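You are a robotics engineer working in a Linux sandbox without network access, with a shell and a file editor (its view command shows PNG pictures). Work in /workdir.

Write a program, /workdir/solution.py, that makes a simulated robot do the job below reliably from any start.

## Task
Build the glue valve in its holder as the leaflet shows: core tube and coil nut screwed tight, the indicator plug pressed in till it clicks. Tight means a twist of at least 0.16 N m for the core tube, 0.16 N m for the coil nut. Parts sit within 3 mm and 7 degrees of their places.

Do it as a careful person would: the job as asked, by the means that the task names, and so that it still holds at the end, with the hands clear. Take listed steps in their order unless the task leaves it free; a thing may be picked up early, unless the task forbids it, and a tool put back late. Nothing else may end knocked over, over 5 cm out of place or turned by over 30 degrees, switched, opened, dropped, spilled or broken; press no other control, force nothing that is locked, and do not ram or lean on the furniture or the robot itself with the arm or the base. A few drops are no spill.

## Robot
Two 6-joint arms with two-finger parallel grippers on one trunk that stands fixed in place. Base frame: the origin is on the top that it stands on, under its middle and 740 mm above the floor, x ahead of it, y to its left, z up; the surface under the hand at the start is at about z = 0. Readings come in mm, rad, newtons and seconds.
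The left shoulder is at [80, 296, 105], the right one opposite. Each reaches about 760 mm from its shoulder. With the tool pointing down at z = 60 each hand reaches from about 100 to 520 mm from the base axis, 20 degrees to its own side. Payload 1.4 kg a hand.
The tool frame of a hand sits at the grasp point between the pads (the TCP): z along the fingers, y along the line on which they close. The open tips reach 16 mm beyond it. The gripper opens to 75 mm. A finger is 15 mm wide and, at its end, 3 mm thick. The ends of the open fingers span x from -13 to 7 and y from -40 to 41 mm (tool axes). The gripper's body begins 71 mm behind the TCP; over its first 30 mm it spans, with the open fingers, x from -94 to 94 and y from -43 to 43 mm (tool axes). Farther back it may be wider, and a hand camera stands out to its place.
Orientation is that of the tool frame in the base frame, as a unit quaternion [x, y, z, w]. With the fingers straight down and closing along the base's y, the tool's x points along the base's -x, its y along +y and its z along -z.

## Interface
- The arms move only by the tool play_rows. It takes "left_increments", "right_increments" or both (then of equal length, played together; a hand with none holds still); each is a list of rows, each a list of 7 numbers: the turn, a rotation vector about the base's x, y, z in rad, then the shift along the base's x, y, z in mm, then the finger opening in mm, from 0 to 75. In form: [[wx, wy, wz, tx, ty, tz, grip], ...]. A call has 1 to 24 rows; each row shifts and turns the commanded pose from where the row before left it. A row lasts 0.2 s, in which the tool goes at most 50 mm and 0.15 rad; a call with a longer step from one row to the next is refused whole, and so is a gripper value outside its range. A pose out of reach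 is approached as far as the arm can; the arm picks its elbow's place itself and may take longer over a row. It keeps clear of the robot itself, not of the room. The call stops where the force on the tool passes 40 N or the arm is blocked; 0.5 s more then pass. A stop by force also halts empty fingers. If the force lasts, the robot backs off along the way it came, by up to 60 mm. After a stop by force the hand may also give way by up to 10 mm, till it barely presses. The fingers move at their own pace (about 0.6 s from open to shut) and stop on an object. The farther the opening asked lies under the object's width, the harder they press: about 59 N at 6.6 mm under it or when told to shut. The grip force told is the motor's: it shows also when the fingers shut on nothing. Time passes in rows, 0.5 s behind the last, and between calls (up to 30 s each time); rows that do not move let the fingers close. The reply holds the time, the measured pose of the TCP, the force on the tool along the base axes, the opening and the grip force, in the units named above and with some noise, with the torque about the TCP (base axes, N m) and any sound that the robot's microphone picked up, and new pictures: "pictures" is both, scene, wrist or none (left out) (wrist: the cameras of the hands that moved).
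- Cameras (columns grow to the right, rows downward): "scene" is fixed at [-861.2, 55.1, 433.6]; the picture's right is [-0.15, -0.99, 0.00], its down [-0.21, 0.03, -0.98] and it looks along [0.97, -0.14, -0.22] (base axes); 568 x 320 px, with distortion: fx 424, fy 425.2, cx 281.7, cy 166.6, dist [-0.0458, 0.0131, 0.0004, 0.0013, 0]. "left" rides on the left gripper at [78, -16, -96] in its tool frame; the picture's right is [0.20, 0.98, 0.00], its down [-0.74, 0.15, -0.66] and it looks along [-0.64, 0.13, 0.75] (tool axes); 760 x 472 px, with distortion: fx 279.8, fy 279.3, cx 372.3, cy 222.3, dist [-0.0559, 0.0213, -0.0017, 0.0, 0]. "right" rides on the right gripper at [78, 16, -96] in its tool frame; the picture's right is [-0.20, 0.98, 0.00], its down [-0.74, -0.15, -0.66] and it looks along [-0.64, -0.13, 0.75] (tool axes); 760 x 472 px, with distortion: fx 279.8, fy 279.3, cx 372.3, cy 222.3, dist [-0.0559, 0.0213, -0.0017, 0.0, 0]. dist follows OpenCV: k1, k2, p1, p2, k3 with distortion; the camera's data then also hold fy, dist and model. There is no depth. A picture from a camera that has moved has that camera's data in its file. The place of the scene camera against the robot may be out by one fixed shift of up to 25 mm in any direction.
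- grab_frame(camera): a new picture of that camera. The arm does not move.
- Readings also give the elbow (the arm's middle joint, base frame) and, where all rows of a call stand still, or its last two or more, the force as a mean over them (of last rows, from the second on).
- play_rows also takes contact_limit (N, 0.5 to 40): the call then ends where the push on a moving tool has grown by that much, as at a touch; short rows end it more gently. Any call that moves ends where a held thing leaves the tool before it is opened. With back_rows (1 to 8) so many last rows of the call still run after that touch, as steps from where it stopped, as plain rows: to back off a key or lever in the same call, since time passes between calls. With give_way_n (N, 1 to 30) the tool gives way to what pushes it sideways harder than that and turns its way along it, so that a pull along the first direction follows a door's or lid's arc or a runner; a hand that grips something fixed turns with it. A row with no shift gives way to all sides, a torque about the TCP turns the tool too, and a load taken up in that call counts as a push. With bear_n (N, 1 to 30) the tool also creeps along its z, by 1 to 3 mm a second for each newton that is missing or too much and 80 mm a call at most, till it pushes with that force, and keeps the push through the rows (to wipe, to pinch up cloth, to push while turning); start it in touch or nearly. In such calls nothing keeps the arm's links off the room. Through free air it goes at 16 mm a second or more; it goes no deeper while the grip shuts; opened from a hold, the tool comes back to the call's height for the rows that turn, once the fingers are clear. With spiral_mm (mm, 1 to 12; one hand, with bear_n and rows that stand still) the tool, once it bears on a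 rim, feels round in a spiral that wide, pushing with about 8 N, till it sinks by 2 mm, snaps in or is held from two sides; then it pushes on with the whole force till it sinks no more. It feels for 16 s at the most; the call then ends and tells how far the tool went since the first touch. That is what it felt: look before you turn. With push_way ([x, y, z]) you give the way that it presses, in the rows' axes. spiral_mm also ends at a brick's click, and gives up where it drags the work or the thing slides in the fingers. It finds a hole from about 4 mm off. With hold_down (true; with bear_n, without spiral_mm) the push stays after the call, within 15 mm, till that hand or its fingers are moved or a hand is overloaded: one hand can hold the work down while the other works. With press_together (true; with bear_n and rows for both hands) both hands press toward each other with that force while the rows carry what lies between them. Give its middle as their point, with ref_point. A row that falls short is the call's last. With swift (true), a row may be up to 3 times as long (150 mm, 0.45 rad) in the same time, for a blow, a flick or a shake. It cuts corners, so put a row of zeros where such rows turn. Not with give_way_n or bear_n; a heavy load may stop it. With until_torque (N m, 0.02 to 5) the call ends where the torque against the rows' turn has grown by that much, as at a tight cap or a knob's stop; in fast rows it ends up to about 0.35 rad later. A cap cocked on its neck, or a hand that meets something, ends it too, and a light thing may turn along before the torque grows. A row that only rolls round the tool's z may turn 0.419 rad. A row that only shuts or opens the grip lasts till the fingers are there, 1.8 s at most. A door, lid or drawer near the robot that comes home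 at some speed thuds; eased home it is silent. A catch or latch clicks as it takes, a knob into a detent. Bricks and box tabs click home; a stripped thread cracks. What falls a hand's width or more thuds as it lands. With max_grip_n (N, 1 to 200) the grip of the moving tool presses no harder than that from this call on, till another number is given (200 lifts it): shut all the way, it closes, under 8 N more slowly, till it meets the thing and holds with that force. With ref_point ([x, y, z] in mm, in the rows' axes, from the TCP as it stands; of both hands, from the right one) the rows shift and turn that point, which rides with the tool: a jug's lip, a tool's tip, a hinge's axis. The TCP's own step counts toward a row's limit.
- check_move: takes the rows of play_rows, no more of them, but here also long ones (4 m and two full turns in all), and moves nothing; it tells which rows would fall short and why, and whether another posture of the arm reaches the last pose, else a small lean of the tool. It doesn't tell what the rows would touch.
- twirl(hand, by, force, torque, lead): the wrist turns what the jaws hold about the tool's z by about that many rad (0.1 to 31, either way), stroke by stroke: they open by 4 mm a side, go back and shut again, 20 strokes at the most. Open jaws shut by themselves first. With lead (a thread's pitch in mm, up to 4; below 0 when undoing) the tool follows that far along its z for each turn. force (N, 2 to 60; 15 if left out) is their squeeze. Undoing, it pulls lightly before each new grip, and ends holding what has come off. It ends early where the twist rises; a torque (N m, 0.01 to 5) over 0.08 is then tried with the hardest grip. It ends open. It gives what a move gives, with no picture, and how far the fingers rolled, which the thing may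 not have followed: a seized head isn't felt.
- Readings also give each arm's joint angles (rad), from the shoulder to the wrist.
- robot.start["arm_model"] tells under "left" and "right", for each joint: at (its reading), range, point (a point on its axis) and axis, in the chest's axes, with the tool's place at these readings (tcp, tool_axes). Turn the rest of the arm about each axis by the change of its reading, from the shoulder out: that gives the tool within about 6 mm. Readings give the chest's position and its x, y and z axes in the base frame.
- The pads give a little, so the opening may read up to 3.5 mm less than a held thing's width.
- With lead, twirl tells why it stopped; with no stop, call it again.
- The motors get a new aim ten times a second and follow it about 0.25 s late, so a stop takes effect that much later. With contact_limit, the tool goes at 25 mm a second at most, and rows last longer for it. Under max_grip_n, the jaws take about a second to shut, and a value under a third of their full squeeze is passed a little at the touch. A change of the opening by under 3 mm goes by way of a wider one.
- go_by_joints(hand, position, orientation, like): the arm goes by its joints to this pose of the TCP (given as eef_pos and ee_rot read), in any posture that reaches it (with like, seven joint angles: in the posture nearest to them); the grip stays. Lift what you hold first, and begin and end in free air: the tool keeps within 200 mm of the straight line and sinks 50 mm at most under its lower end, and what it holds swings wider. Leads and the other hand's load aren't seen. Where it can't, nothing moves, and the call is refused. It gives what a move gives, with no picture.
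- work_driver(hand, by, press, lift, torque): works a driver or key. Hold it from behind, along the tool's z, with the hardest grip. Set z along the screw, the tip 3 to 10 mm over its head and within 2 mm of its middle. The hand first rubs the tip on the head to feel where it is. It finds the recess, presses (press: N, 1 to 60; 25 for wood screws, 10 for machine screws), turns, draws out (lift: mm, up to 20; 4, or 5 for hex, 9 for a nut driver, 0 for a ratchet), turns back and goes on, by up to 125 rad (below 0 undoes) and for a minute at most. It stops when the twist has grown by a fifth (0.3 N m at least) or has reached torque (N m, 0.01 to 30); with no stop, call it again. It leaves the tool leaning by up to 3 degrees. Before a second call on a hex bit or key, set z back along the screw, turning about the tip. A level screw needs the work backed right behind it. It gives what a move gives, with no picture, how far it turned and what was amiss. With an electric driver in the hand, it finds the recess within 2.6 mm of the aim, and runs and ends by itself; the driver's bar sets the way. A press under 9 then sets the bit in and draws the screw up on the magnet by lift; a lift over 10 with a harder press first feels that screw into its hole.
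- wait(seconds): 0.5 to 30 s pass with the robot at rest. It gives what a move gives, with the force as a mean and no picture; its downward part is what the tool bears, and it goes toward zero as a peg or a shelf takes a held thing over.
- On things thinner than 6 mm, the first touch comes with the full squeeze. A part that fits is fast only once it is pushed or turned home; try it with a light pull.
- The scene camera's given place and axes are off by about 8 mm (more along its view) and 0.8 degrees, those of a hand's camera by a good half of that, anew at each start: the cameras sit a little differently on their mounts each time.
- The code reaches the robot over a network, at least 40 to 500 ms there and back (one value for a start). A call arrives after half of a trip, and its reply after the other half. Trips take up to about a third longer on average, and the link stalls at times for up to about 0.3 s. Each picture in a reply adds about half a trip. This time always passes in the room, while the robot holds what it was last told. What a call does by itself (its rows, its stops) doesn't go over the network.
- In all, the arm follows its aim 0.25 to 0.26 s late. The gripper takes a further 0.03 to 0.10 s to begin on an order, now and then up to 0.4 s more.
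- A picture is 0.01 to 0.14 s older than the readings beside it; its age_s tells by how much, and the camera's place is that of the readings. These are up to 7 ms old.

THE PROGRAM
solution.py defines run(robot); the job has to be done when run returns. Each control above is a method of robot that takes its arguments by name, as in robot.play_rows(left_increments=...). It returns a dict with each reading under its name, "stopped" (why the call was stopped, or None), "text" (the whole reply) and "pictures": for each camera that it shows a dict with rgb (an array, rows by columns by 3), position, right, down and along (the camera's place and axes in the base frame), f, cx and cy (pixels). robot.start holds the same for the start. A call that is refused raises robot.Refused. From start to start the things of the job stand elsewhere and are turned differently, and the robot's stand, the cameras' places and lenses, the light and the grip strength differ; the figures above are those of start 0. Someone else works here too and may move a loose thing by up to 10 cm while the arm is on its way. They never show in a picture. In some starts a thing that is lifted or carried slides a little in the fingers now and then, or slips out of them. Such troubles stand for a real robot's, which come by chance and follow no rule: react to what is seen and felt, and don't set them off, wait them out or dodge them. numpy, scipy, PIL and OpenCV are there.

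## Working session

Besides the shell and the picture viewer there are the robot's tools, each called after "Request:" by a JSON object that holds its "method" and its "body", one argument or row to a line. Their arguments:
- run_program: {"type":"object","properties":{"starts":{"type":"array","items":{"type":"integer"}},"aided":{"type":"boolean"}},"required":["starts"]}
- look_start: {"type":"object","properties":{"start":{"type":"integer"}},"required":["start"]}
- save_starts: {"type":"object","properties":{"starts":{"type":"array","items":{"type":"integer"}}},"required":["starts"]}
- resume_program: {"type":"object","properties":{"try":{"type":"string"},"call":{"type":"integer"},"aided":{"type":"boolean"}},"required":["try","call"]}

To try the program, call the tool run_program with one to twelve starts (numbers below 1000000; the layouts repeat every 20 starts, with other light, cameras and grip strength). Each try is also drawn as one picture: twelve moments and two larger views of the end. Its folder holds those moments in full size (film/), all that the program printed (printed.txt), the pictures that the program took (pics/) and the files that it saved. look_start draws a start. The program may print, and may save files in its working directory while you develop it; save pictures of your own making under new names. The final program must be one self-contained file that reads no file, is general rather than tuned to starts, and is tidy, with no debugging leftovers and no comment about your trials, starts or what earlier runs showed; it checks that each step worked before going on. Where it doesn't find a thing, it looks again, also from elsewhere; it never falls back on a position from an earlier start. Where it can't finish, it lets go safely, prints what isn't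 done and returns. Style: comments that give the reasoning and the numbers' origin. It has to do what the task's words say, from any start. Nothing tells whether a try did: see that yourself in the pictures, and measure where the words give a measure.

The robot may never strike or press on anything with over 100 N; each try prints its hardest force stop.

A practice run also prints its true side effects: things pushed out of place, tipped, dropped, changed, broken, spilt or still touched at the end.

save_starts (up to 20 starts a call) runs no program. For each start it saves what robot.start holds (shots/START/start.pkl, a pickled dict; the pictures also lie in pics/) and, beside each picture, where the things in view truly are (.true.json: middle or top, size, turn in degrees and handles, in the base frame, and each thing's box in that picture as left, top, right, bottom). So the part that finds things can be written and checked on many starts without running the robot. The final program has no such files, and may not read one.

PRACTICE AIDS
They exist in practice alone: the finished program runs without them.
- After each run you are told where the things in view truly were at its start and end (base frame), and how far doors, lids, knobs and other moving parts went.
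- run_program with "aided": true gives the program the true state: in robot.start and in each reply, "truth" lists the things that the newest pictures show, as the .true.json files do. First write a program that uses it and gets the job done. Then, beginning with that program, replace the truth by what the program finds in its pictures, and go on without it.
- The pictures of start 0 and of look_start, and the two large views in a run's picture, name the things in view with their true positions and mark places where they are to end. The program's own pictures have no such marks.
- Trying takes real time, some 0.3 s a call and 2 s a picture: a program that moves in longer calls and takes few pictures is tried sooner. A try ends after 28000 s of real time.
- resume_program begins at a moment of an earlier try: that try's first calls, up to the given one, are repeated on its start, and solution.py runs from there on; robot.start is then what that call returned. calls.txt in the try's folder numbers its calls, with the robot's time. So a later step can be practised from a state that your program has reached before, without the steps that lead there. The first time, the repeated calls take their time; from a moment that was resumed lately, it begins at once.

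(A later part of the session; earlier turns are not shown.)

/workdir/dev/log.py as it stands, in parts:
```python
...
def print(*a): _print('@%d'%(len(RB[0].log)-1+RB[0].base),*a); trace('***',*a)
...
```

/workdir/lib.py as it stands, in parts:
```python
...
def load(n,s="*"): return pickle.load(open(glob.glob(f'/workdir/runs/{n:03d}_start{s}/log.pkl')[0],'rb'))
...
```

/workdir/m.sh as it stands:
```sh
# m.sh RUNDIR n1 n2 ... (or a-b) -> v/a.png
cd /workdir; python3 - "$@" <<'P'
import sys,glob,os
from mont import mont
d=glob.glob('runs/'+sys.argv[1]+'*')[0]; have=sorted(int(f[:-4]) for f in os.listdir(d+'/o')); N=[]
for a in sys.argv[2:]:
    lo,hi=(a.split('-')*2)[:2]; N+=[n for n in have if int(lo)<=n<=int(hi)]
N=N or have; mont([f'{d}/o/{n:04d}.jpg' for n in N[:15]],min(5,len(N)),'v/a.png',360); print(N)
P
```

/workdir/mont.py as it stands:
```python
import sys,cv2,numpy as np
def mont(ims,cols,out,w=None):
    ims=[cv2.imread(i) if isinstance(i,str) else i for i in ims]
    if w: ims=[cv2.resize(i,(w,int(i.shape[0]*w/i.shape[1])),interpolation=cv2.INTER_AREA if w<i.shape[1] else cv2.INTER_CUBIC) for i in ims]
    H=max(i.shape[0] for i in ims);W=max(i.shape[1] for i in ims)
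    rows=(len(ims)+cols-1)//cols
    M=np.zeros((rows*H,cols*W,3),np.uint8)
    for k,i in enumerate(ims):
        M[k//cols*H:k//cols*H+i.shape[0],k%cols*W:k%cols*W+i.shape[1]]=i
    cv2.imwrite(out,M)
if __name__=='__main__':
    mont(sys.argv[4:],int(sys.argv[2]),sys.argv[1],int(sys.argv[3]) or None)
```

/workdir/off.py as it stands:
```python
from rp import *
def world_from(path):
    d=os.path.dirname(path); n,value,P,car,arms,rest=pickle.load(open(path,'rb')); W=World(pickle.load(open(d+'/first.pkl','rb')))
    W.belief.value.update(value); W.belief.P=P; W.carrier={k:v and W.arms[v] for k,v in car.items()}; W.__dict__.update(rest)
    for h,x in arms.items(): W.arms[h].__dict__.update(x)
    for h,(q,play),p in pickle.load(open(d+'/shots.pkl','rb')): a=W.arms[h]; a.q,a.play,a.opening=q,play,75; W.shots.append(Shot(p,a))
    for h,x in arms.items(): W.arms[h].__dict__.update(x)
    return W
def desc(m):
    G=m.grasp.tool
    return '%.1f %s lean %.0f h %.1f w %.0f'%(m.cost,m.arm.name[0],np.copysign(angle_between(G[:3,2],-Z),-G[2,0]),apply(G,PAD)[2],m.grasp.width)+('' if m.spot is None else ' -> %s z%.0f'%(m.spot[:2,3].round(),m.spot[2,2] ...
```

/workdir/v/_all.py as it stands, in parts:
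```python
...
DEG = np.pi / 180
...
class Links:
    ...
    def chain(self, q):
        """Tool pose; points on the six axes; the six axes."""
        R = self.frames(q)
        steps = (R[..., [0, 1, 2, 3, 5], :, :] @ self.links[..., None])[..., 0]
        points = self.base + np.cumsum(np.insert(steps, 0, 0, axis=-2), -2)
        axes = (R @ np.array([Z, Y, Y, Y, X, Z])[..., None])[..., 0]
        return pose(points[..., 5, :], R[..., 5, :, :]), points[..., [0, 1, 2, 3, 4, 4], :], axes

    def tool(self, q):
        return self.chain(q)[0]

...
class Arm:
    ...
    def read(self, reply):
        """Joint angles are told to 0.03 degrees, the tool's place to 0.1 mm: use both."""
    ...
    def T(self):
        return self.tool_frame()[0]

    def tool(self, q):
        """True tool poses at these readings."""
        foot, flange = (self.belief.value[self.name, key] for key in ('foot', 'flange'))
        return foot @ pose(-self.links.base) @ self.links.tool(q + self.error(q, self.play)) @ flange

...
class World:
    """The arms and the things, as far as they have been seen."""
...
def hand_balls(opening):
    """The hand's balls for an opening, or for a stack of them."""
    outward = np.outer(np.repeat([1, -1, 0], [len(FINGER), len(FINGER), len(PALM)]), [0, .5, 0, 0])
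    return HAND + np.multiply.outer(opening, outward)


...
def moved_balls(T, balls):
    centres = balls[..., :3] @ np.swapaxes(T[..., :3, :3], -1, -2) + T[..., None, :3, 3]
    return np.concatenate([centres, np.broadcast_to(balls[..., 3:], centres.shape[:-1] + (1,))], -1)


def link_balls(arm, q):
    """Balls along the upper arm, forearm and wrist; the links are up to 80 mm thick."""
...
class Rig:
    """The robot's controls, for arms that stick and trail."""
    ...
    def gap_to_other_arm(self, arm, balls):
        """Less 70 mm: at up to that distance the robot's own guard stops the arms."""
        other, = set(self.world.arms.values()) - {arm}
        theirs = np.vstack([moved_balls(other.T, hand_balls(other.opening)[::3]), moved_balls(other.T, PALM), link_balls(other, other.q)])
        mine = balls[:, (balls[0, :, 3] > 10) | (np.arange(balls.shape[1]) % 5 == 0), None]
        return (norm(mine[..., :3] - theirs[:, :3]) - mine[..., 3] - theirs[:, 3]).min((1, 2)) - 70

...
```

```bash
cd /workdir && grep -n "needle" runs/035_start12/trace.txt | cut -c1-230 | head -70; grep -n "needle" runs/035_start1/trace.txt | cut -c1-230 | head -40
```

```text
10:find needle 12 None ([143.0, 248.0, 6.0], 90)
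11:find needle 12 None ([143.0, 248.0, 6.0], 90)
14:find needle 13 None ([143.0, 248.0, 6.0], 90)
17:find needle 14 None ([143.0, 248.0, 6.0], 90)
20:find needle 15 None ([143.0, 248.0, 6.0], 90)
23:find needle 16 (np.float64(-0.27), np.int64(2), array([151., 248.,   6.]), np.float64(0.0)) ([143.0, 248.0, 6.0], 90)
58:CHECKPOINT needle 173
59:*** plan needle 31.9 left lean -135.0 at [172. 263.   6.] [228. 286.   6.]
60:179 l expect needle hol=0.73/0.7 nee=0.55/1.9 |  z 6.4 tilt 90.0 | true [143, 248, 6] foot 0 tilt 90 yaw -58
61:183 l expect needle nee=0.59/1.2 |  z 6.4 tilt 90.0 | true [143, 248, 6] foot 0 tilt 90 yaw -58
62:200 l expect needle nee=0.51/0.8 |  z 6.4 tilt 90.0 | true [143, 248, 6] foot 0 tilt 90 yaw -58
63:*** needle: the fingers closed to 0 mm on the needle
64:find needle 1 (np.float64(0.39), np.int64(1), array([154., 246.,   6.]), np.float64(0.0)) ([143.0, 248.0, 6.0], 90)
65:222 lookout (no needle)
67:find needle 2 (np.float64(0.38), np.int64(1), array([154., 246.,   6.]), np.float64(0.0)) ([143.0, 248.0, 6.0], 90)
68:229 lookout (no needle)
70:find needle 3 (np.float64(0.88), np.int64(2), array([152., 248.,   6.]), np.float64(0.0)) ([143.0, 248.0, 6.0], 90)
71:*** plan needle 21.8 left lean -128.0 at [174. 258.   6.] [202. 329.   6.]
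72:235 l expect needle hol=0.63/0.6 nee=0.51/0.3 |  z 6.4 tilt 90.0 | true [143, 248, 6] foot 0 tilt 90 yaw -58
73:239 l expect needle nee=0.55/0.3 |  z 6.4 tilt 90.0 | true [143, 248, 6] foot 0 tilt 90 yaw -58
74:253 l expect needle nee=0.59/0.6 |  z 6.4 tilt 90.0 | true [143, 248, 6] foot 0 tilt 90 yaw -58
75:267 l take needle nee=0.57/1.6 |  z 6.4 tilt 90.0 | true [142, 249, 6] foot 0 tilt 90 yaw -59
76:269 l expect needle nee=0.72/0.7 |  z 35.0 tilt 90.9 | true [144, 249, 34] foot 27 tilt 91 yaw -58
77:273 l put_down needle nee=0.72/0.3 |  z 40.7 tilt 88.2 | true [199, 310, 44] foot 36 tilt 88 yaw 19
79:*** needle: the left arm stopped: stopped in row 13 (left hand): the force on the tool passed its limit at 42 N (the readings are from after the stop); the commanded pose is now the measured one
80:289 l recover needle nee=0.78/0.5 |  z 67.8 tilt 88.1 | true [206, 311, 69] foot 61 tilt 87 yaw 18
81:293 l put_down needle nee=0.77/0.5 |  z 39.4 tilt 88.8 | true [202, 305, 42] foot 35 tilt 88 yaw 15
82:307 l put_down needle nee=0.74/0.6 |  z 39.7 tilt 87.0 | true [210, 304, 44] foot 36 tilt 87 yaw 16
83:311 l put_down needle nee=0.27/2.9 |  z 43.5 tilt 87.2 | true [209, 310, 6] foot 0 tilt 90 yaw 16
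84:find needle 1 (np.float64(0.49), np.int64(1), array([221., 305.,   6.]), np.float64(0.0)) ([209.0, 310.0, 6.0], 90)
85:316 lookout (no needle)
87:find needle 2 (np.float64(0.85), np.int64(2), array([220., 305.,   6.]), np.float64(0.0)) ([209.0, 310.0, 6.0], 90)
88:plan needle 14.9 right lean -45.0 at [215. 329.   6.] None
89:323 r expect needle nee=0.55/2.0 |  z 6.4 tilt 90.0 | true [209, 310, 6] foot 0 tilt 90 yaw 16
91:*** needle: the right arm stopped: it fell short of its aim
92:find needle 1 (np.float64(0.33), np.int64(1), array([217., 307.,   6.]), np.float64(0.0)) ([209.0, 310.0, 6.0], 90)
93:334 lookout (no needle)
95:find needle 2 (np.float64(0.66), np.int64(2), array([221., 306.,   6.]), np.float64(0.0)) ([209.0, 310.0, 6.0], 90)
96:plan needle 13.7 left lean 68.0 at [213. 330.   6.] None
97:338 l expect needle nee=0.58/1.2 |  z 6.4 tilt 90.0 | true [209, 310, 6] foot 0 tilt 90 yaw 16
98:342 l expect needle nee=0.56/0.9 |  z 6.4 tilt 90.0 | true [209, 310, 6] foot 0 tilt 90 yaw 16
99:357 l expect needle nee=0.52/0.7 |  z 6.4 tilt 90.0 | true [209, 310, 6] foot 0 tilt 90 yaw 16
100:371 l take needle nee=0.50/1.5 |  z 6.6 tilt 90.3 | true [209, 310, 6] foot -1 tilt 90 yaw 15
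101:373 l expect needle nee=0.46/0.8 |  z 37.9 tilt 90.0 | true [210, 309, 38] foot 30 tilt 89 yaw 15
102:377 l expect needle hol=0.36/2.6 nee=0.59/0.4 bod=0.42/1.8 | xy [-2.99 -2.28] depth -20.8 sd [0.85 0.61 0.27] z 66.8 tilt 0.4 | true [308, -65, 91] foot 67 tilt 0 yaw 49
103:380 r witnesses needle hol=0.67/2.3 bod=0.63/1.0 nee=0.62/1.8 | xy [-6.91 -2.92] depth -19.8 sd [0.45 0.44 0.5 ] z 65.7 tilt 1.6 | true [308, -65, 91] foot 67 tilt 0 yaw 49
104:395 l hover needle hol=0.45/3.0 nee=0.67/0.7 bod=0.61/2.2 | xy [-0.41  1.43] depth -2.4 sd [0.5  0.38 0.26] z 48.1 tilt 0.5 | true [316, -66, 74] foot 49 tilt 2 yaw 49
105:396 r hover needle hol=0.67/0.9 bod=0.64/0.6 nee=0.52/0.5 | xy [-0.21  1.5 ] depth -2.5 sd [0.39 0.33 0.28] z 48.2 tilt 0.4 | true [316, -67, 74] foot 49 tilt 2 yaw 49
106:400 l hover needle hol=0.45/1.7 nee=0.66/0.5 bod=0.71/2.5 | xy [-0.22 -0.09] depth -3.3 sd [0.39 0.29 0.21] z 49.0 tilt 1.1 | true [315, -68, 74] foot 50 tilt 2 yaw 50
107:401 r hover needle hol=0.66/0.9 bod=0.63/0.4 nee=0.54/0.6 | xy [-0.09 -0.04] depth -3.3 sd [0.35 0.29 0.24] z 49.1 tilt 1.1 | true [315, -68, 74] foot 50 tilt 2 yaw 50
108:403 l insert needle hol=0.54/2.4 nee=0.54/0.6 bod=0.66/1.3 | xy [-1.23  0.11] depth 9.0 sd [0.35 0.27 0.18] z 36.7 tilt 1.8 | true [315, -67, 62] foot 38 tilt 1 yaw 49
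109:407 bring (no needle)
110:*** ok needle 407 38.0 2
10:find needle 12 (np.float64(1.4), np.int64(3), array([387., 207.,   6.]), np.float64(0.0)) ([388.0, 204.0, 6.0], 90)
42:CHECKPOINT needle 136
43:plan needle 12.2 left lean -60.0 at [398. 186.   6.] None
44:142 l expect needle hol=0.57/1.1 nee=0.53/1.5 |  z 6.3 tilt 90.0 | true [388, 204, 6] foot 0 tilt 90 yaw -157
45:145 l expect needle hol=0.54/1.2 nee=0.55/0.5 |  z 6.3 tilt 90.0 | true [388, 204, 6] foot 0 tilt 90 yaw -157
46:149 l expect needle hol=0.51/0.5 nee=0.55/1.3 |  z 6.3 tilt 90.0 | true [388, 204, 6] foot 0 tilt 90 yaw -157
47:152 l take needle hol=0.51/0.7 nee=0.58/0.8 |  z 6.1 tilt 89.6 | true [388, 204, 6] foot 0 tilt 90 yaw -157
48:154 l expect needle hol=0.59/0.8 nee=0.49/0.6 |  z 37.9 tilt 89.5 | true [389, 204, 38] foot 31 tilt 90 yaw -157
50:*** needle: the left arm stopped: it fell short of its aim
52:*** needle: the right arm stopped: it fell short of its aim
54:*** needle: the right arm stopped: it fell short of its aim
56:*** needle: the right arm stopped: it fell short of its aim
58:*** needle: the right arm stopped: it fell short of its aim
60:*** needle: the right arm stopped: it fell short of its aim
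62:*** needle: the right arm stopped: it fell short of its aim
64:*** needle: the right arm stopped: it fell short of its aim
65:173 l recover needle hol=0.70/1.8 nee=0.51/0.4 bod=0.52/1.8 | xy [-36.22   9.71] depth -65.9 sd [0.63 0.61 0.84] z 112.2 tilt 15.3 | true [384, -134, 135] foot 109 tilt 15 yaw 110
66:177 l put_down needle hol=0.59/2.1 nee=0.58/0.4 |  z 14.5 tilt 89.5 | true [195, 9, 14] foot 7 tilt 90 yaw -150
67:180 l put_down needle hol=0.57/0.7 nee=0.56/0.4 |  z 7.0 tilt 90.1 | true [198, 7, 7] foot 0 tilt 91 yaw -149
68:184 l put_down needle hol=0.57/1.0 nee=0.60/1.1 |  z 6.8 tilt 89.5 | true [196, 5, 6] foot -2 tilt 90 yaw -149
69:find needle 1 None ([196.0, 5.0, 6.0], 90)
70:190 lookout (no needle)
72:find needle 2 (np.float64(0.17), np.int64(1), array([199.,   6.,   6.]), np.float64(0.0)) ([196.0, 5.0, 6.0], 90)
73:196 lookout (no needle)
75:find needle 3 (np.float64(0.49), np.int64(2), array([199.,   6.,   6.]), np.float64(0.0)) ([196.0, 5.0, 6.0], 90)
76:plan needle 11.7 right lean 68.0 at [211. -16.   6.] None
77:203 r expect needle nee=0.49/0.7 |  z 6.4 tilt 90.0 | true [196, 5, 6] foot -2 tilt 90 yaw -149
78:206 r expect needle nee=0.44/0.3 |  z 6.4 tilt 90.0 | true [196, 5, 6] foot -2 tilt 90 yaw -149
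79:220 r expect needle nee=0.48/0.8 |  z 6.4 tilt 90.0 | true [196, 5, 6] foot -2 tilt 90 yaw -149
80:234 r take needle nee=0.45/0.6 |  z 6.4 tilt 90.1 | true [196, 5, 6] foot -2 tilt 90 yaw -149
81:236 r expect needle nee=0.52/0.6 |  z 37.7 tilt 89.8 | true [196, 6, 38] foot 29 tilt 89 yaw -149
82:240 r expect needle hol=0.63/0.6 nee=0.45/1.5 bod=0.46/2.0 | xy [ 1.36 -0.28] depth -25.9 sd [0.69 0.39 0.22] z 71.6 tilt 0.2 | true [375, -171, 96] foot 72 tilt 1 yaw 105
83:243 l witnesses needle hol=0.60/1.6 bod=0.56/0.4 nee=0.60/0.8 | xy [ 1.3  -0.16] depth -25.9 sd [0.38 0.33 0.27] z 71.7 tilt 0.2 | true [375, -171, 96] foot 71 tilt 1 yaw 105
84:253 r hover needle hol=0.53/2.8 nee=0.59/1.1 bod=0.41/1.0 | xy [0.47 0.09] depth -1.9 sd [0.39 0.25 0.16] z 47.7 tilt 0.2 | true [375, -171, 72] foot 48 tilt 1 yaw 106
85:254 l hover needle hol=0.59/1.0 bod=0.55/0.2 nee=0.44/0.5 | xy [0.52 0.01] depth -1.9 sd [0.32 0.24 0.2 ] z 47.7 tilt 0.2 | true [375, -171, 72] foot 48 tilt 1 yaw 106
86:257 r hover needle hol=0.52/2.3 nee=0.54/0.7 bod=0.43/0.9 | xy [-0.13  0.35] depth -2.8 sd [0.32 0.22 0.14] z 48.5 tilt 0.5 | true [375, -170, 73] foot 49 tilt 1 yaw 106
87:258 l hover needle hol=0.60/1.1 bod=0.56/0.2 nee=0.52/0.6 | xy [-0.11  0.3 ] depth -2.8 sd [0.29 0.23 0.19] z 48.6 tilt 0.5 | true [375, -170, 73] foot 49 tilt 1 yaw 106
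88:260 r insert needle hol=0.46/1.2 nee=0.64/1.0 bod=0.44/0.5 | xy [-0.13 -0.82] depth 8.3 sd [0.29 0.19 0.12] z 37.5 tilt 2.1 | true [374, -170, 62] foot 38 tilt 1 yaw 106
89:264 bring (no needle)
90:*** ok needle 264 38.0 3
```

View /workdir/runs/035_start12/film.png

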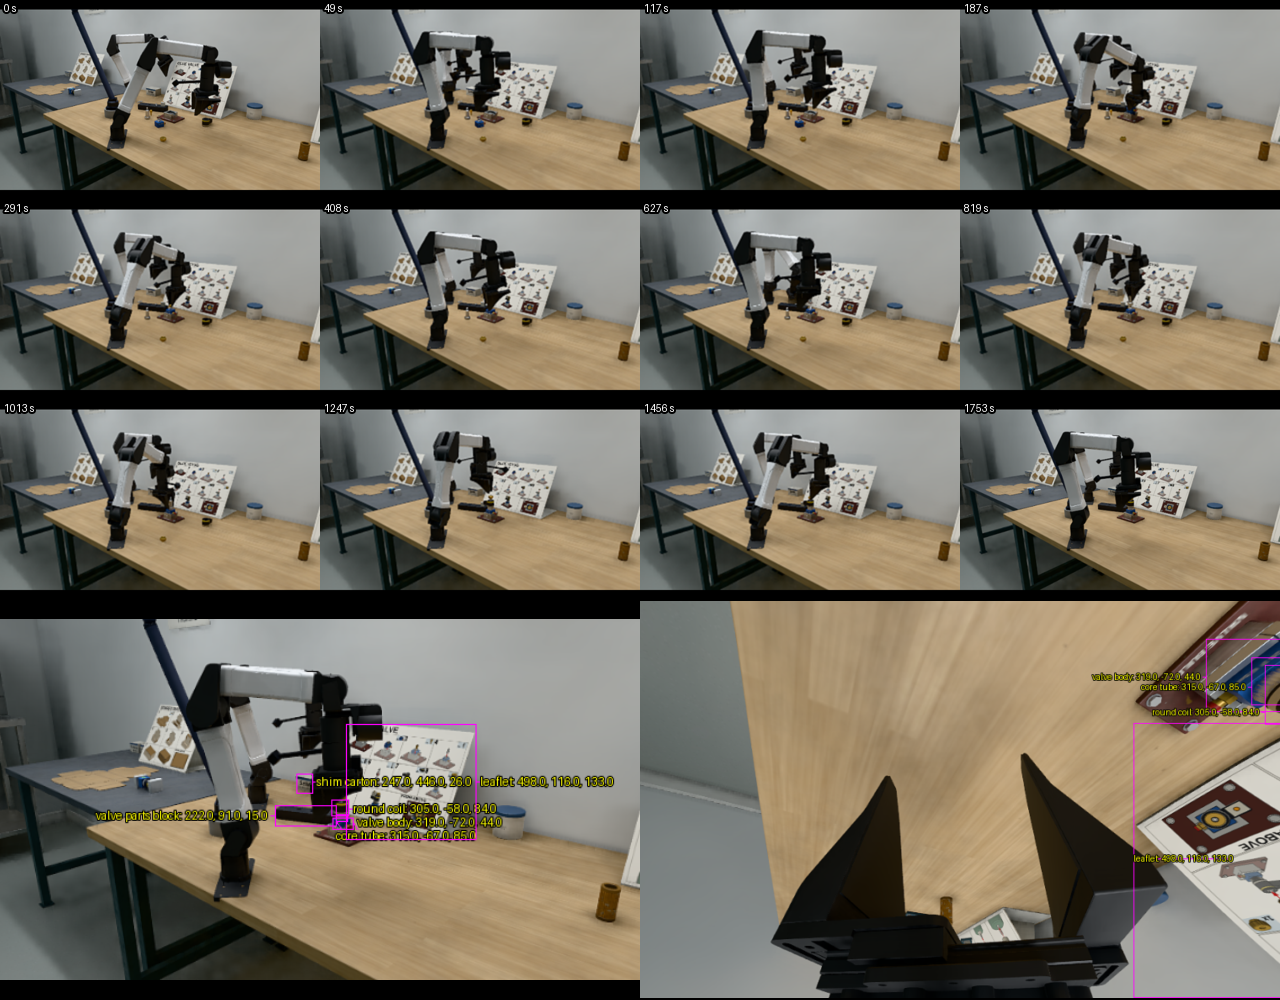

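```bash
cd /workdir && sed -n 143,175p runs/035_start15/trace.txt | cut -c1-230; echo; grep -n "coil" runs/035_start16/trace.txt | cut -c1-230 | head -50; ./m.sh 035_start16 520-570
```

```text
*** ok coil 543 66.0 0
CHECKPOINT nut 543
plan nut 6.4 right lean 15.0 at [476. -67.  -2.] None
549 r expect nut nut=0.55/0.3 |  z -2.5 tilt 0.0 | true [476, -55, 8] foot 0 tilt 0 yaw 17
553 r expect nut hol=0.66/2.0 nut=0.52/1.0 |  z -2.5 tilt 0.0 | true [476, -55, 8] foot 0 tilt 0 yaw 17
559 r expect nut hol=0.57/1.7 nut=0.55/1.6 |  z -2.5 tilt 0.0 | true [476, -55, 8] foot 0 tilt 0 yaw 17
562 r take nut hol=0.55/1.7 nut=0.55/1.7 |  z -2.3 tilt 0.3 | true [476, -55, 8] foot 0 tilt 0 yaw 17
564 r expect nut hol=0.66/0.6 nut=0.56/0.6 |  z 28.7 tilt 0.8 | true [475, -55, 39] foot 31 tilt 0 yaw 17
567 r expect nut hol=0.53/0.8 nut=0.56/0.4 tub=0.44/0.6 | xy [-0.44 -0.31] depth -5.6 sd [0.47 0.41 0.48] z 122.3 tilt 1.1 | true [374, 30, 131] foot 123 tilt 0 yaw 48
570 l witnesses nut hol=0.57/0.7 nut=0.45/2.0 tub=0.58/0.3 | xy [-1.86  1.02] depth 8.9 sd [0.79 0.8  1.  ] z 107.9 tilt 19.6 | true [374, 30, 131] foot 123 tilt 1 yaw 48
578 r hover nut hol=0.59/1.1 nut=0.52/2.3 tub=0.50/1.2 | xy [ 2.31 -3.84] depth -14.4 sd [1.23 1.14 0.69] z 131.3 tilt 16.1 | true [368, 25, 140] foot 128 tilt 17 yaw 48
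579 l hover nut hol=0.57/0.6 tub=0.57/0.5 nut=0.53/1.3 | xy [ 3.69 -5.26] depth -15.2 sd [0.53 0.53 0.36] z 132.0 tilt 15.9 | true [368, 25, 140] foot 128 tilt 17 yaw 48
584 r hover nut hol=0.55/0.7 nut=0.57/0.7 tub=0.51/0.7 | xy [-0.2   0.11] depth -2.9 sd [0.5  0.43 0.46] z 119.7 tilt 1.4 | true [375, 30, 128] foot 119 tilt 2 yaw 46
585 l hover nut hol=0.55/0.8 tub=0.53/0.4 nut=0.51/1.2 | xy [ 3.7  -3.66] depth -1.1 sd [0.69 0.66 0.84] z 118.0 tilt 16.6 | true [375, 30, 128] foot 119 tilt 2 yaw 46
599 r hover nut hol=0.62/1.1 nut=0.51/1.3 tub=0.51/0.2 | xy [-0.78  0.87] depth -8.2 sd [1.13 1.06 0.5 ] z 125.1 tilt 6.4 | true [376, 31, 133] foot 123 tilt 7 yaw 46
600 l hover nut hol=0.57/0.8 tub=0.54/0.4 nut=0.44/0.3 | xy [-0.95  1.02] depth -8.3 sd [0.51 0.48 0.36] z 125.2 tilt 6.4 | true [376, 31, 133] foot 123 tilt 7 yaw 46
602 r insert nut hol=0.61/1.1 nut=0.50/0.3 tub=0.47/0.4 | xy [-1.29  1.24] depth -1.0 sd [0.48 0.44 0.27] z 117.9 tilt 5.5 | true [376, 31, 126] foot 116 tilt 6 yaw 46
607 r hover nut hol=0.58/0.9 nut=0.54/0.3 tub=0.49/0.3 | xy [ 0.08 -0.  ] depth -2.2 sd [0.5  0.43 0.32] z 119.1 tilt 0.6 | true [376, 30, 127] foot 118 tilt 1 yaw 46
608 l hover nut hol=0.55/0.6 tub=0.55/0.4 nut=0.33/0.1 | xy [0.07 0.01] depth -2.1 sd [0.5  0.45 0.36] z 119.1 tilt 0.6 | true [376, 30, 127] foot 118 tilt 1 yaw 46
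610 r insert nut hol=0.58/1.3 nut=0.51/0.2 tub=0.50/0.3 | xy [ 0.01 -0.  ] depth 1.4 sd [0.48 0.41 0.3 ] z 115.6 tilt 0.1 | true [376, 30, 124] foot 115 tilt 1 yaw 46
617 r hover nut hol=0.60/1.0 nut=0.55/0.2 tub=0.52/0.6 | xy [-0.01  1.02] depth -3.2 sd [0.48 0.41 0.32] z 120.2 tilt 0.6 | true [377, 31, 128] foot 119 tilt 1 yaw 46
618 l hover nut hol=0.57/0.7 tub=0.53/0.6 nut=0.40/0.2 | xy [-0.09  1.11] depth -3.1 sd [0.4  0.35 0.3 ] z 120.1 tilt 0.6 | true [377, 31, 128] foot 119 tilt 1 yaw 46
620 r insert nut hol=0.59/0.8 nut=0.53/0.2 tub=0.52/0.4 | xy [-0.25  1.13] depth 0.7 sd [0.38 0.33 0.26] z 116.3 tilt 0.2 | true [377, 30, 124] foot 116 tilt 1 yaw 46
626 r hover nut hol=0.58/0.6 nut=0.53/0.1 tub=0.48/0.5 | xy [ 0.14 -1.11] depth -2.4 sd [0.4  0.34 0.28] z 119.4 tilt 0.2 | true [374, 30, 127] foot 119 tilt 1 yaw 46
627 l hover nut hol=0.56/0.6 tub=0.59/0.5 nut=0.35/0.1 | xy [ 0.14 -1.11] depth -2.4 sd [0.41 0.36 0.31] z 119.4 tilt 0.2 | true [374, 30, 127] foot 119 tilt 1 yaw 46
629 r insert nut hol=0.59/1.6 nut=0.57/0.3 tub=0.51/0.6 | xy [ 0.24 -0.81] depth 6.4 sd [0.38 0.32 0.27] z 110.6 tilt 1.0 | true [375, 30, 119] foot 110 tilt 0 yaw 46
633 bring (no nut)
639 l reach nut hol=0.63/0.4 nut=0.59/1.1 tub=0.49/0.4 | xy [-0.01 -0.02] depth 6.9 sd [0.31 0.25 0.32] z 110.1 tilt 0.6 | true [375, 30, 118] foot 110 tilt 0 yaw 46
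642 l reach nut hol=0.65/0.7 nut=0.61/0.9 tub=0.53/0.5 | xy [-0.02 -0.07] depth 6.9 sd [0.3  0.24 0.3 ] z 110.1 tilt 0.8 | true [375, 30, 118] foot 110 tilt 0 yaw 46
645 l reach nut hol=0.64/0.9 nut=0.61/0.8 tub=0.47/0.6 | xy [ 0.   -0.12] depth 6.9 sd [0.29 0.23 0.27] z 110.2 tilt 0.8 | true [375, 30, 118] foot 110 tilt 0 yaw 46
stroke 653 l [0.02 0.02 0.07 0.04 0.04 0.03 0.03 0.02] 42.7 0.1
657 l screw nut hol=0.65/0.4 nut=0.62/0.7 tub=0.54/0.6 | xy [ 0.   -0.14] depth 6.8 sd [0.28 0.22 0.26] z 110.2 tilt 0.8 | true [375, 30, 118] foot 110 tilt 0 yaw 46
stroke 668 l [0.05 0.05 0.06 0.01 0.08 0.05 0.06 0.06] 24.5 40.6

6:find coil 12 (np.float64(0.83), np.int64(3), array([ 173., -153.,   18.]), np.float64(1.0)) ([174.0, -147.0, 18.0], 0)
117:CHECKPOINT coil 519
118:plan coil 5.7 right lean 15.0 at [ 159. -147.    0.] None
119:526 r expect coil hol=0.51/1.7 coi=0.06/0.5 |  z 0.2 tilt 0.2 | true [123, -165, 18] foot 0 tilt 0 yaw 168
120:*** coil: the coil is not seen where it was
121:find coil 1 (np.float64(0.52), np.int64(1), array([ 123., -169.,   18.]), np.float64(1.0)) ([123.0, -165.0, 18.0], 0)
122:531 lookout (no coil)
124:find coil 2 (np.float64(1.04), np.int64(2), array([ 122., -168.,   18.]), np.float64(1.0)) ([123.0, -165.0, 18.0], 0)
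125:plan coil 8.2 right lean -22.0 at [ 109. -164.    0.] None
126:535 r expect coil coi=0.54/0.9 |  z 0.0 tilt 0.0 | true [123, -165, 18] foot 0 tilt 0 yaw 168
127:538 r expect coil coi=0.50/1.5 |  z 0.0 tilt 0.0 | true [123, -165, 18] foot 0 tilt 0 yaw 168
128:553 r expect coil coi=0.21/2.6 |  z 0.0 tilt 0.0 | true [122, -166, 18] foot -8 tilt 15 yaw 167
129:*** coil: the coil is not seen where it was
130:find coil 1 None ([118.0, -166.0, 18.0], 0)
131:558 lookout (no coil)
133:find coil 2 (np.float64(0.54), np.int64(1), array([ 117., -168.,   18.]), np.float64(1.0)) ([118.0, -166.0, 18.0], 0)
134:562 lookout (no coil)
136:find coil 3 (np.float64(1.0), np.int64(2), array([ 116., -168.,   18.]), np.float64(1.0)) ([118.0, -166.0, 18.0], 0)
137:plan coil 9.4 left lean 38.0 at [ 104. -164.    0.] None
138:569 l expect coil coi=0.58/1.6 |  z 0.0 tilt 0.0 | true [118, -166, 18] foot 0 tilt 0 yaw 166
139:572 l expect coil coi=0.49/2.3 |  z 0.0 tilt 0.1 | true [118, -166, 18] foot 0 tilt 0 yaw 166
140:576 l expect coil coi=0.42/1.7 |  z 0.0 tilt 0.1 | true [118, -166, 18] foot 0 tilt 0 yaw 166
141:579 l take coil coi=0.38/1.3 |  z 0.1 tilt 0.8 | true [118, -166, 18] foot 0 tilt 0 yaw 166
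142:581 l expect coil coi=0.40/0.7 |  z 26.8 tilt 1.6 | true [117, -163, 43] foot 25 tilt 1 yaw 166
143:585 l expect coil hol=0.77/0.5 coi=0.41/1.3 tub=0.55/1.1 | xy [-1.44 -3.62] depth -17.8 sd [0.48 0.57 0.38] z 119.8 tilt 1.6 | true [321, 45, 138] foot 119 tilt 2 yaw -89
144:588 r witnesses coil hol=0.49/1.2 tub=0.40/0.7 coi=0.51/1.1 | xy [-2.09 -4.2 ] depth -17.6 sd [0.38 0.47 0.31] z 119.6 tilt 1.7 | true [321, 45, 138] foot 118 tilt 2 yaw -89
145:606 l hover coil hol=0.77/0.8 coi=0.41/0.7 tub=0.55/0.6 | xy [ 0.17 -0.48] depth -2.8 sd [0.37 0.39 0.36] z 104.8 tilt 0.4 | true [323, 44, 123] foot 104 tilt 0 yaw -85
146:607 r hover coil hol=0.50/1.0 tub=0.46/0.3 coi=0.47/1.1 | xy [-0.11 -0.73] depth -2.9 sd [0.3  0.32 0.28] z 104.9 tilt 0.4 | true [323, 44, 123] foot 104 tilt 0 yaw -85
147:615 l hover coil hol=0.76/0.8 coi=0.43/0.7 tub=0.57/0.4 | xy [-0.  -0.1] depth -2.8 sd [0.29 0.31 0.28] z 104.8 tilt 0.6 | true [324, 44, 123] foot 104 tilt 1 yaw -86
148:616 r hover coil hol=0.51/1.2 tub=0.49/0.4 coi=0.46/0.8 | xy [-0.19 -0.28] depth -2.9 sd [0.28 0.3  0.26] z 104.8 tilt 0.6 | true [324, 44, 123] foot 104 tilt 1 yaw -86
149:618 l insert coil hol=0.72/1.1 coi=0.43/0.5 tub=0.54/0.6 | xy [-0.3  -0.37] depth 9.5 sd [0.25 0.27 0.24] z 92.5 tilt 1.4 | true [324, 43, 111] foot 91 tilt 2 yaw -86
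150:620 l insert coil hol=0.66/1.2 coi=0.43/0.5 tub=0.59/0.6 | xy [ 0.2  -0.39] depth 35.5 sd [0.26 0.28 0.18] z 66.5 tilt 0.3 | true [323, 44, 85] foot 66 tilt 1 yaw -85
151:624 bring (no coil)
152:630 lookout (no coil)
154:plan coil 5.2 left lean 15.0 at [326.  27.  66.] None
155:634 l expect coil hol=0.58/0.9 tub=0.55/0.9 coi=0.60/0.4 | xy [-0.26  0.1 ] depth 36.3 sd [0.32 0.49 0.54] z 65.8 tilt 0.5 | true [323, 44, 84] foot 66 tilt 0 yaw -85
156:637 l expect coil hol=0.56/0.7 tub=0.57/0.9 coi=0.55/0.6 | xy [-0.17 -0.02] depth 36.2 sd [0.26 0.44 0.48] z 65.8 tilt 0.4 | true [323, 44, 84] foot 66 tilt 0 yaw -85
157:641 l expect coil hol=0.58/0.3 tub=0.61/0.7 coi=0.55/0.7 | xy [-0.14 -0.12] depth 36.2 sd [0.23 0.4  0.41] z 65.8 tilt 0.3 | true [323, 44, 84] foot 66 tilt 0 yaw -85
158:643 l take coil hol=0.57/0.3 tub=0.63/0.6 coi=0.49/0.9 | xy [-0.17 -0.41] depth 36.1 sd [0.27 0.45 0.4 ] z 65.9 tilt 0.2 | true [323, 44, 84] foot 66 tilt 0 yaw -85
159:645 l expect coil hol=0.62/0.5 coi=0.47/0.7 tub=0.62/0.5 | xy [-1.56 -1.72] depth -22.5 sd [0.3  0.47 0.53] z 124.5 tilt 0.3 | true [322, 45, 143] foot 124 tilt 1 yaw -85
160:648 l expect coil hol=0.59/0.4 coi=0.48/0.5 tub=0.61/0.4 | xy [-2.36 -0.87] depth -22.0 sd [0.28 0.46 0.54] z 124.1 tilt 0.8 | true [324, 46, 143] foot 124 tilt 1 yaw -90
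161:657 l hover coil hol=0.58/0.8 coi=0.46/0.6 tub=0.64/0.3 | xy [0.33 0.14] depth -3.9 sd [0.25 0.45 0.55] z 105.9 tilt 0.4 | true [325, 43, 124] foot 106 tilt 0 yaw -90
162:659 l insert coil hol=0.58/0.7 coi=0.47/0.3 tub=0.59/0.4 | xy [-0.05 -0.19] depth 7.3 sd [0.22 0.42 0.52] z 94.7 tilt 1.3 | true [325, 43, 114] foot 94 tilt 2 yaw -90
163:661 l insert coil hol=0.61/0.5 coi=0.47/0.4 tub=0.60/0.4 | xy [-0.34 -0.02] depth 35.9 sd [0.2  0.4  0.41] z 66.1 tilt 0.2 | true [325, 44, 85] foot 66 tilt 0 yaw -90
164:665 bring (no coil)
165:*** ok coil 665 66.0 0
232:final ('body', np.float64(10.9), np.float64(-1.1)) ('coil', np.float64(36.0), np.float64(-1.3)) ('nut', np.float64(14.5), np.float64(-74.9)) ('plug', np.float64(8.4), np.float64(0.0))
[526, 531, 535, 538, 553, 558, 562, 569]
```

View /workdir/v/a.png

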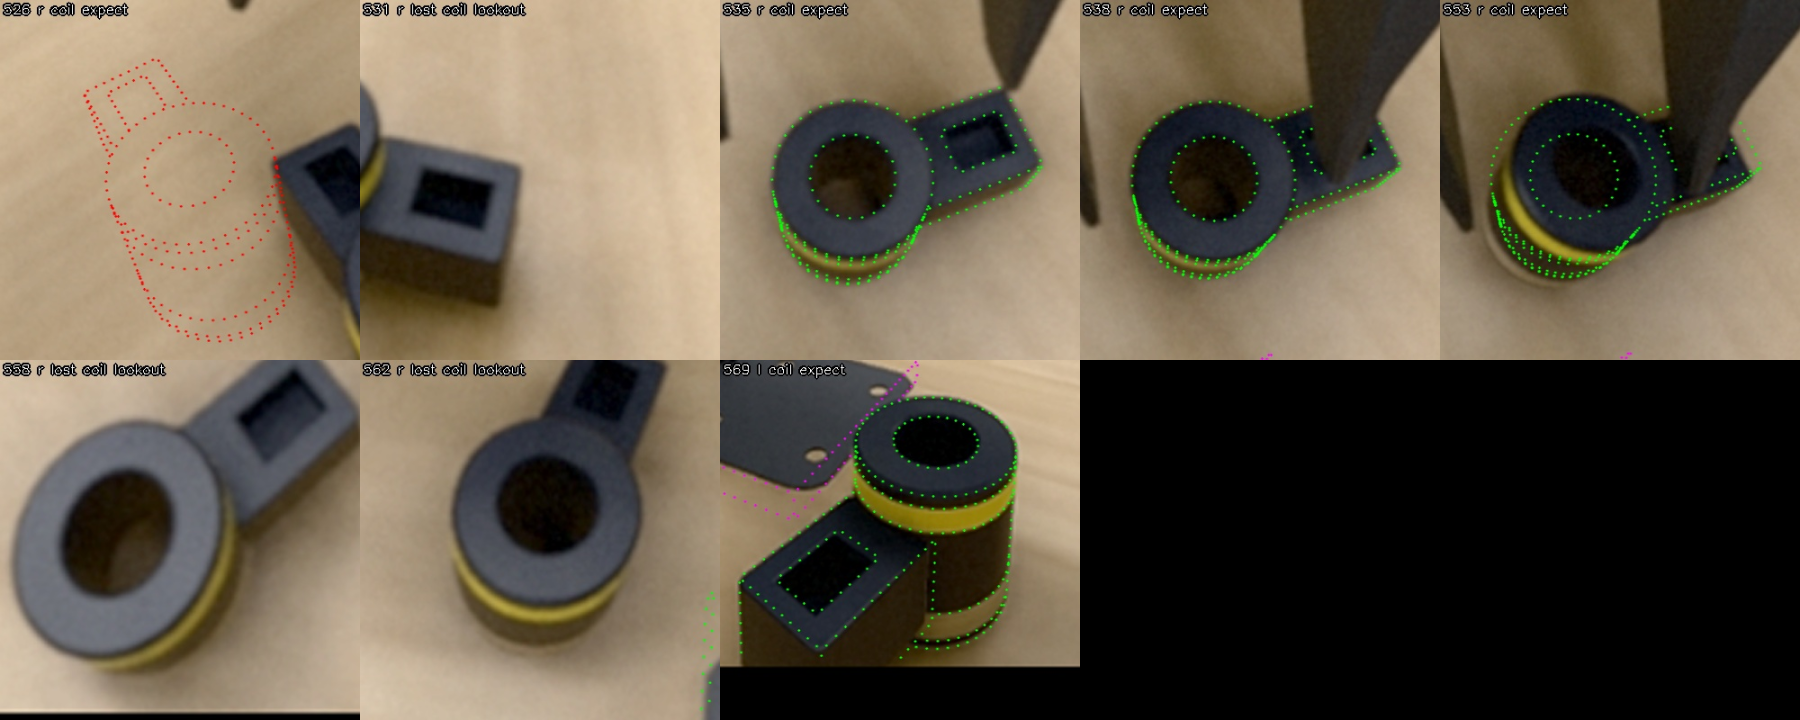

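```bash
cd /workdir && cat > a2.py <<'E'
from off import *
for run,s,n in ((35,1,155),(35,1,157),(35,1,171),(35,12,324)):
    L=load(run,s); W=World(L[0]['rep']); r=L[n]['rep']
    for a in W.arms.values(): a.read(r)
    g=Rig.__new__(Rig); g.world=W
    for a in W.arms.values():
        balls=np.concatenate([moved_balls(a.tool(a.q[None]),hand_balls(a.opening)),link_balls(a,a.q[None])[:,3:]],1)
        print(s,n,a.name,(a.q/DEG).round(),a.T[:3,3].round(),a.T[:3,2],g.gap_to_other_arm(a,balls), a.links.chain(a.q)[1][1:5].round().tolist())
E
python3 a2.py; grep -n -B3 -A3 "no free way" runs/035_*/trace.txt | cut -c1-200; grep -n -A1 "@324" runs/035_start12/printed.txt; sed -n 318,330p runs/035_start12/calls.txt | cut -c1-200
```

```text
1 155 right [-10. -12. 107.  83.   1.   0.] [ 231. -331.  155.] [ 0.01 -0.02 -1.  ] [-13.56] [[80.0, -304.0, 105.0], [26.0, -294.0, 363.0], [272.0, -336.0, 400.0], [273.0, -336.0, 326.0]]
1 155 left [-71.  53.  50.  65. -52.  87.] [ 377. -128.  114.] [ 0.77  0.16 -0.61] [-13.56] [[67.0, 281.0, 105.0], [137.0, 81.0, 262.0], [220.0, -157.0, 264.0], [225.0, -172.0, 191.0]]
1 157 right [ -9. -13. 107.  83.   1.   0.] [ 231. -331.  158.] [ 0.02 -0.02 -1.  ] [-13.81] [[80.0, -304.0, 105.0], [21.0, -294.0, 362.0], [267.0, -335.0, 403.0], [270.0, -335.0, 329.0]]
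1 157 left [-71.  53.  50.  65. -52.  87.] [ 377. -128.  115.] [ 0.78  0.16 -0.61] [-13.81] [[66.0, 281.0, 105.0], [136.0, 81.0, 262.0], [219.0, -158.0, 264.0], [224.0, -172.0, 191.0]]
1 171 right [-10. -25. 108.  83.   1.   0.] [ 217. -329.  187.] [ 0.22 -0.05 -0.97] [-10.09] [[80.0, -304.0, 105.0], [-29.0, -285.0, 345.0], [204.0, -324.0, 435.0], [222.0, -327.0, 363.0]]
1 171 left [-71.  53.  50.  65. -52.  87.] [ 377. -127.  115.] [ 0.78  0.16 -0.61] [-10.09] [[66.0, 281.0, 105.0], [137.0, 81.0, 262.0], [220.0, -158.0, 264.0], [225.0, -171.0, 191.0]]
12 324 right [ 69.  54.  46.  38. -21. -25.] [238. 285.  64.] [-0.12  0.69 -0.71] [-57.89] [[67.0, -281.0, 105.0], [143.0, -82.0, 261.0], [232.0, 153.0, 279.0], [250.0, 200.0, 224.0]]
12 324 left [ 13. -12. 108.  86.  -1.   3.] [216. 341. 156.] [-0.04  0.01 -1.  ] [-57.89] [[80.0, 304.0, 105.0], [25.0, 292.0, 363.0], [269.0, 348.0, 398.0], [267.0, 347.0, 324.0]]
runs/035_start1/trace.txt-154-*** ok coil 567 66.0 0
runs/035_start1/trace.txt-155-CHECKPOINT nut 567
runs/035_start1/trace.txt-156-plan nut 4.3 right lean 8.0 at [ 274. -187.   -2.] None
runs/035_start1/trace.txt:157:*** nut: no free way for the left arm
runs/035_start1/trace.txt-158-find nut 1 (np.float64(0.8), np.int64(1), array([ 272., -185.,    5.]), np.float64(1.0)) ([270.0, -185.0, 8.0], 0)
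runs/035_start1/trace.txt-159-576 lookout (no nut)
runs/035_start1/trace.txt-160-lookout [ 271. -185.    9.] ('right', array([  74., -136.,  137.]))
--
runs/035_start15/trace.txt-93-324 l hover tube hol=0.63/0.4 bod=0.50/0.5 tub=0.57/0.6 | xy [-0.33  0.26] depth -2.6 sd [0.25 0.24 0.33] z 63.5 tilt 1.0 | true [374, 30, 96] foot 63 tilt 1 yaw -83
runs/035_start15/trace.txt-94-326 r insert tube hol=0.64/0.9 tub=0.57/1.1 bod=0.73/0.8 | xy [ 0.29 -0.02] depth 5.8 sd [0.19 0.21 0.39] z 55.1 tilt 0.4 | true [375, 29, 88] foot 55 tilt 0 yaw -83
runs/035_start15/trace.txt-95-330 bring (no tube)
runs/035_start15/trace.txt:96:*** tube: no free way for the left arm
runs/035_start15/trace.txt-97-337 lookout (no tube)
runs/035_start15/trace.txt-98-lookout [377.  22. 102.] ('left', array([249., 147., 167.]))
runs/035_start15/trace.txt-99-343 l reach tube hol=0.64/0.7 tub=0.50/1.3 bod=0.39/0.9 | xy [0.06 0.05] depth 5.7 sd [0.24 0.27 0.26] z 55.1 tilt 0.2 | true [375, 30, 88] foot 55 tilt 0 yaw -83
--
runs/035_start15/trace.txt-117-*** ok tube 480 52.0 0
runs/035_start15/trace.txt-118-CHECKPOINT coil 480
runs/035_start15/trace.txt-119-plan coil 5.1 left lean -22.0 at [ 112. -129.    0.] None
runs/035_start15/trace.txt:120:*** coil: no free way for the left arm
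runs/035_start15/trace.txt-121-find coil 1 None ([129.0, -122.0, 18.0], 0)
runs/035_start15/trace.txt-122-485 lookout (no coil)
runs/035_start15/trace.txt-123-lookout [ 112. -129.   10.] ('left', array([  79., -118.,  195.]))
--
runs/035_start2/trace.txt-113-*** ok tube 449 52.0 0
runs/035_start2/trace.txt-114-CHECKPOINT coil 449
runs/035_start2/trace.txt-115-plan coil 9.9 right lean 38.0 at [402. -43.  -0.] None
runs/035_start2/trace.txt:116:*** coil: no free way for the left arm
runs/035_start2/trace.txt-117-find coil 1 None ([408.0, -49.0, 18.0], 0)
runs/035_start2/trace.txt-118-457 lookout (no coil)
runs/035_start2/trace.txt-119-lookout [402. -43.  10.] ('right', array([311., -98., 168.]))
6:@324 ! play_rows None ['right hand out of reach, approached as far as the arm can: row 5 (row 5: the arm would meet the other arm; short by 5.0 mm and 0.017 rad)']
7-@325 needle: the right arm stopped: it fell short of its aim
318 565.6 s go_by_joints
319 566.9 s play_rows
320 572.5 s play_rows
321 574.3 s play_rows
322 575.2 s go_by_joints
323 576.0 s play_rows
324 577.9 s play_rows
325 578.8 s go_by_joints
326 581.0 s play_rows
327 583.7 s play_rows
328 589.7 s play_rows
329 591.4 s play_rows
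330 592.2 s go_by_joints
```

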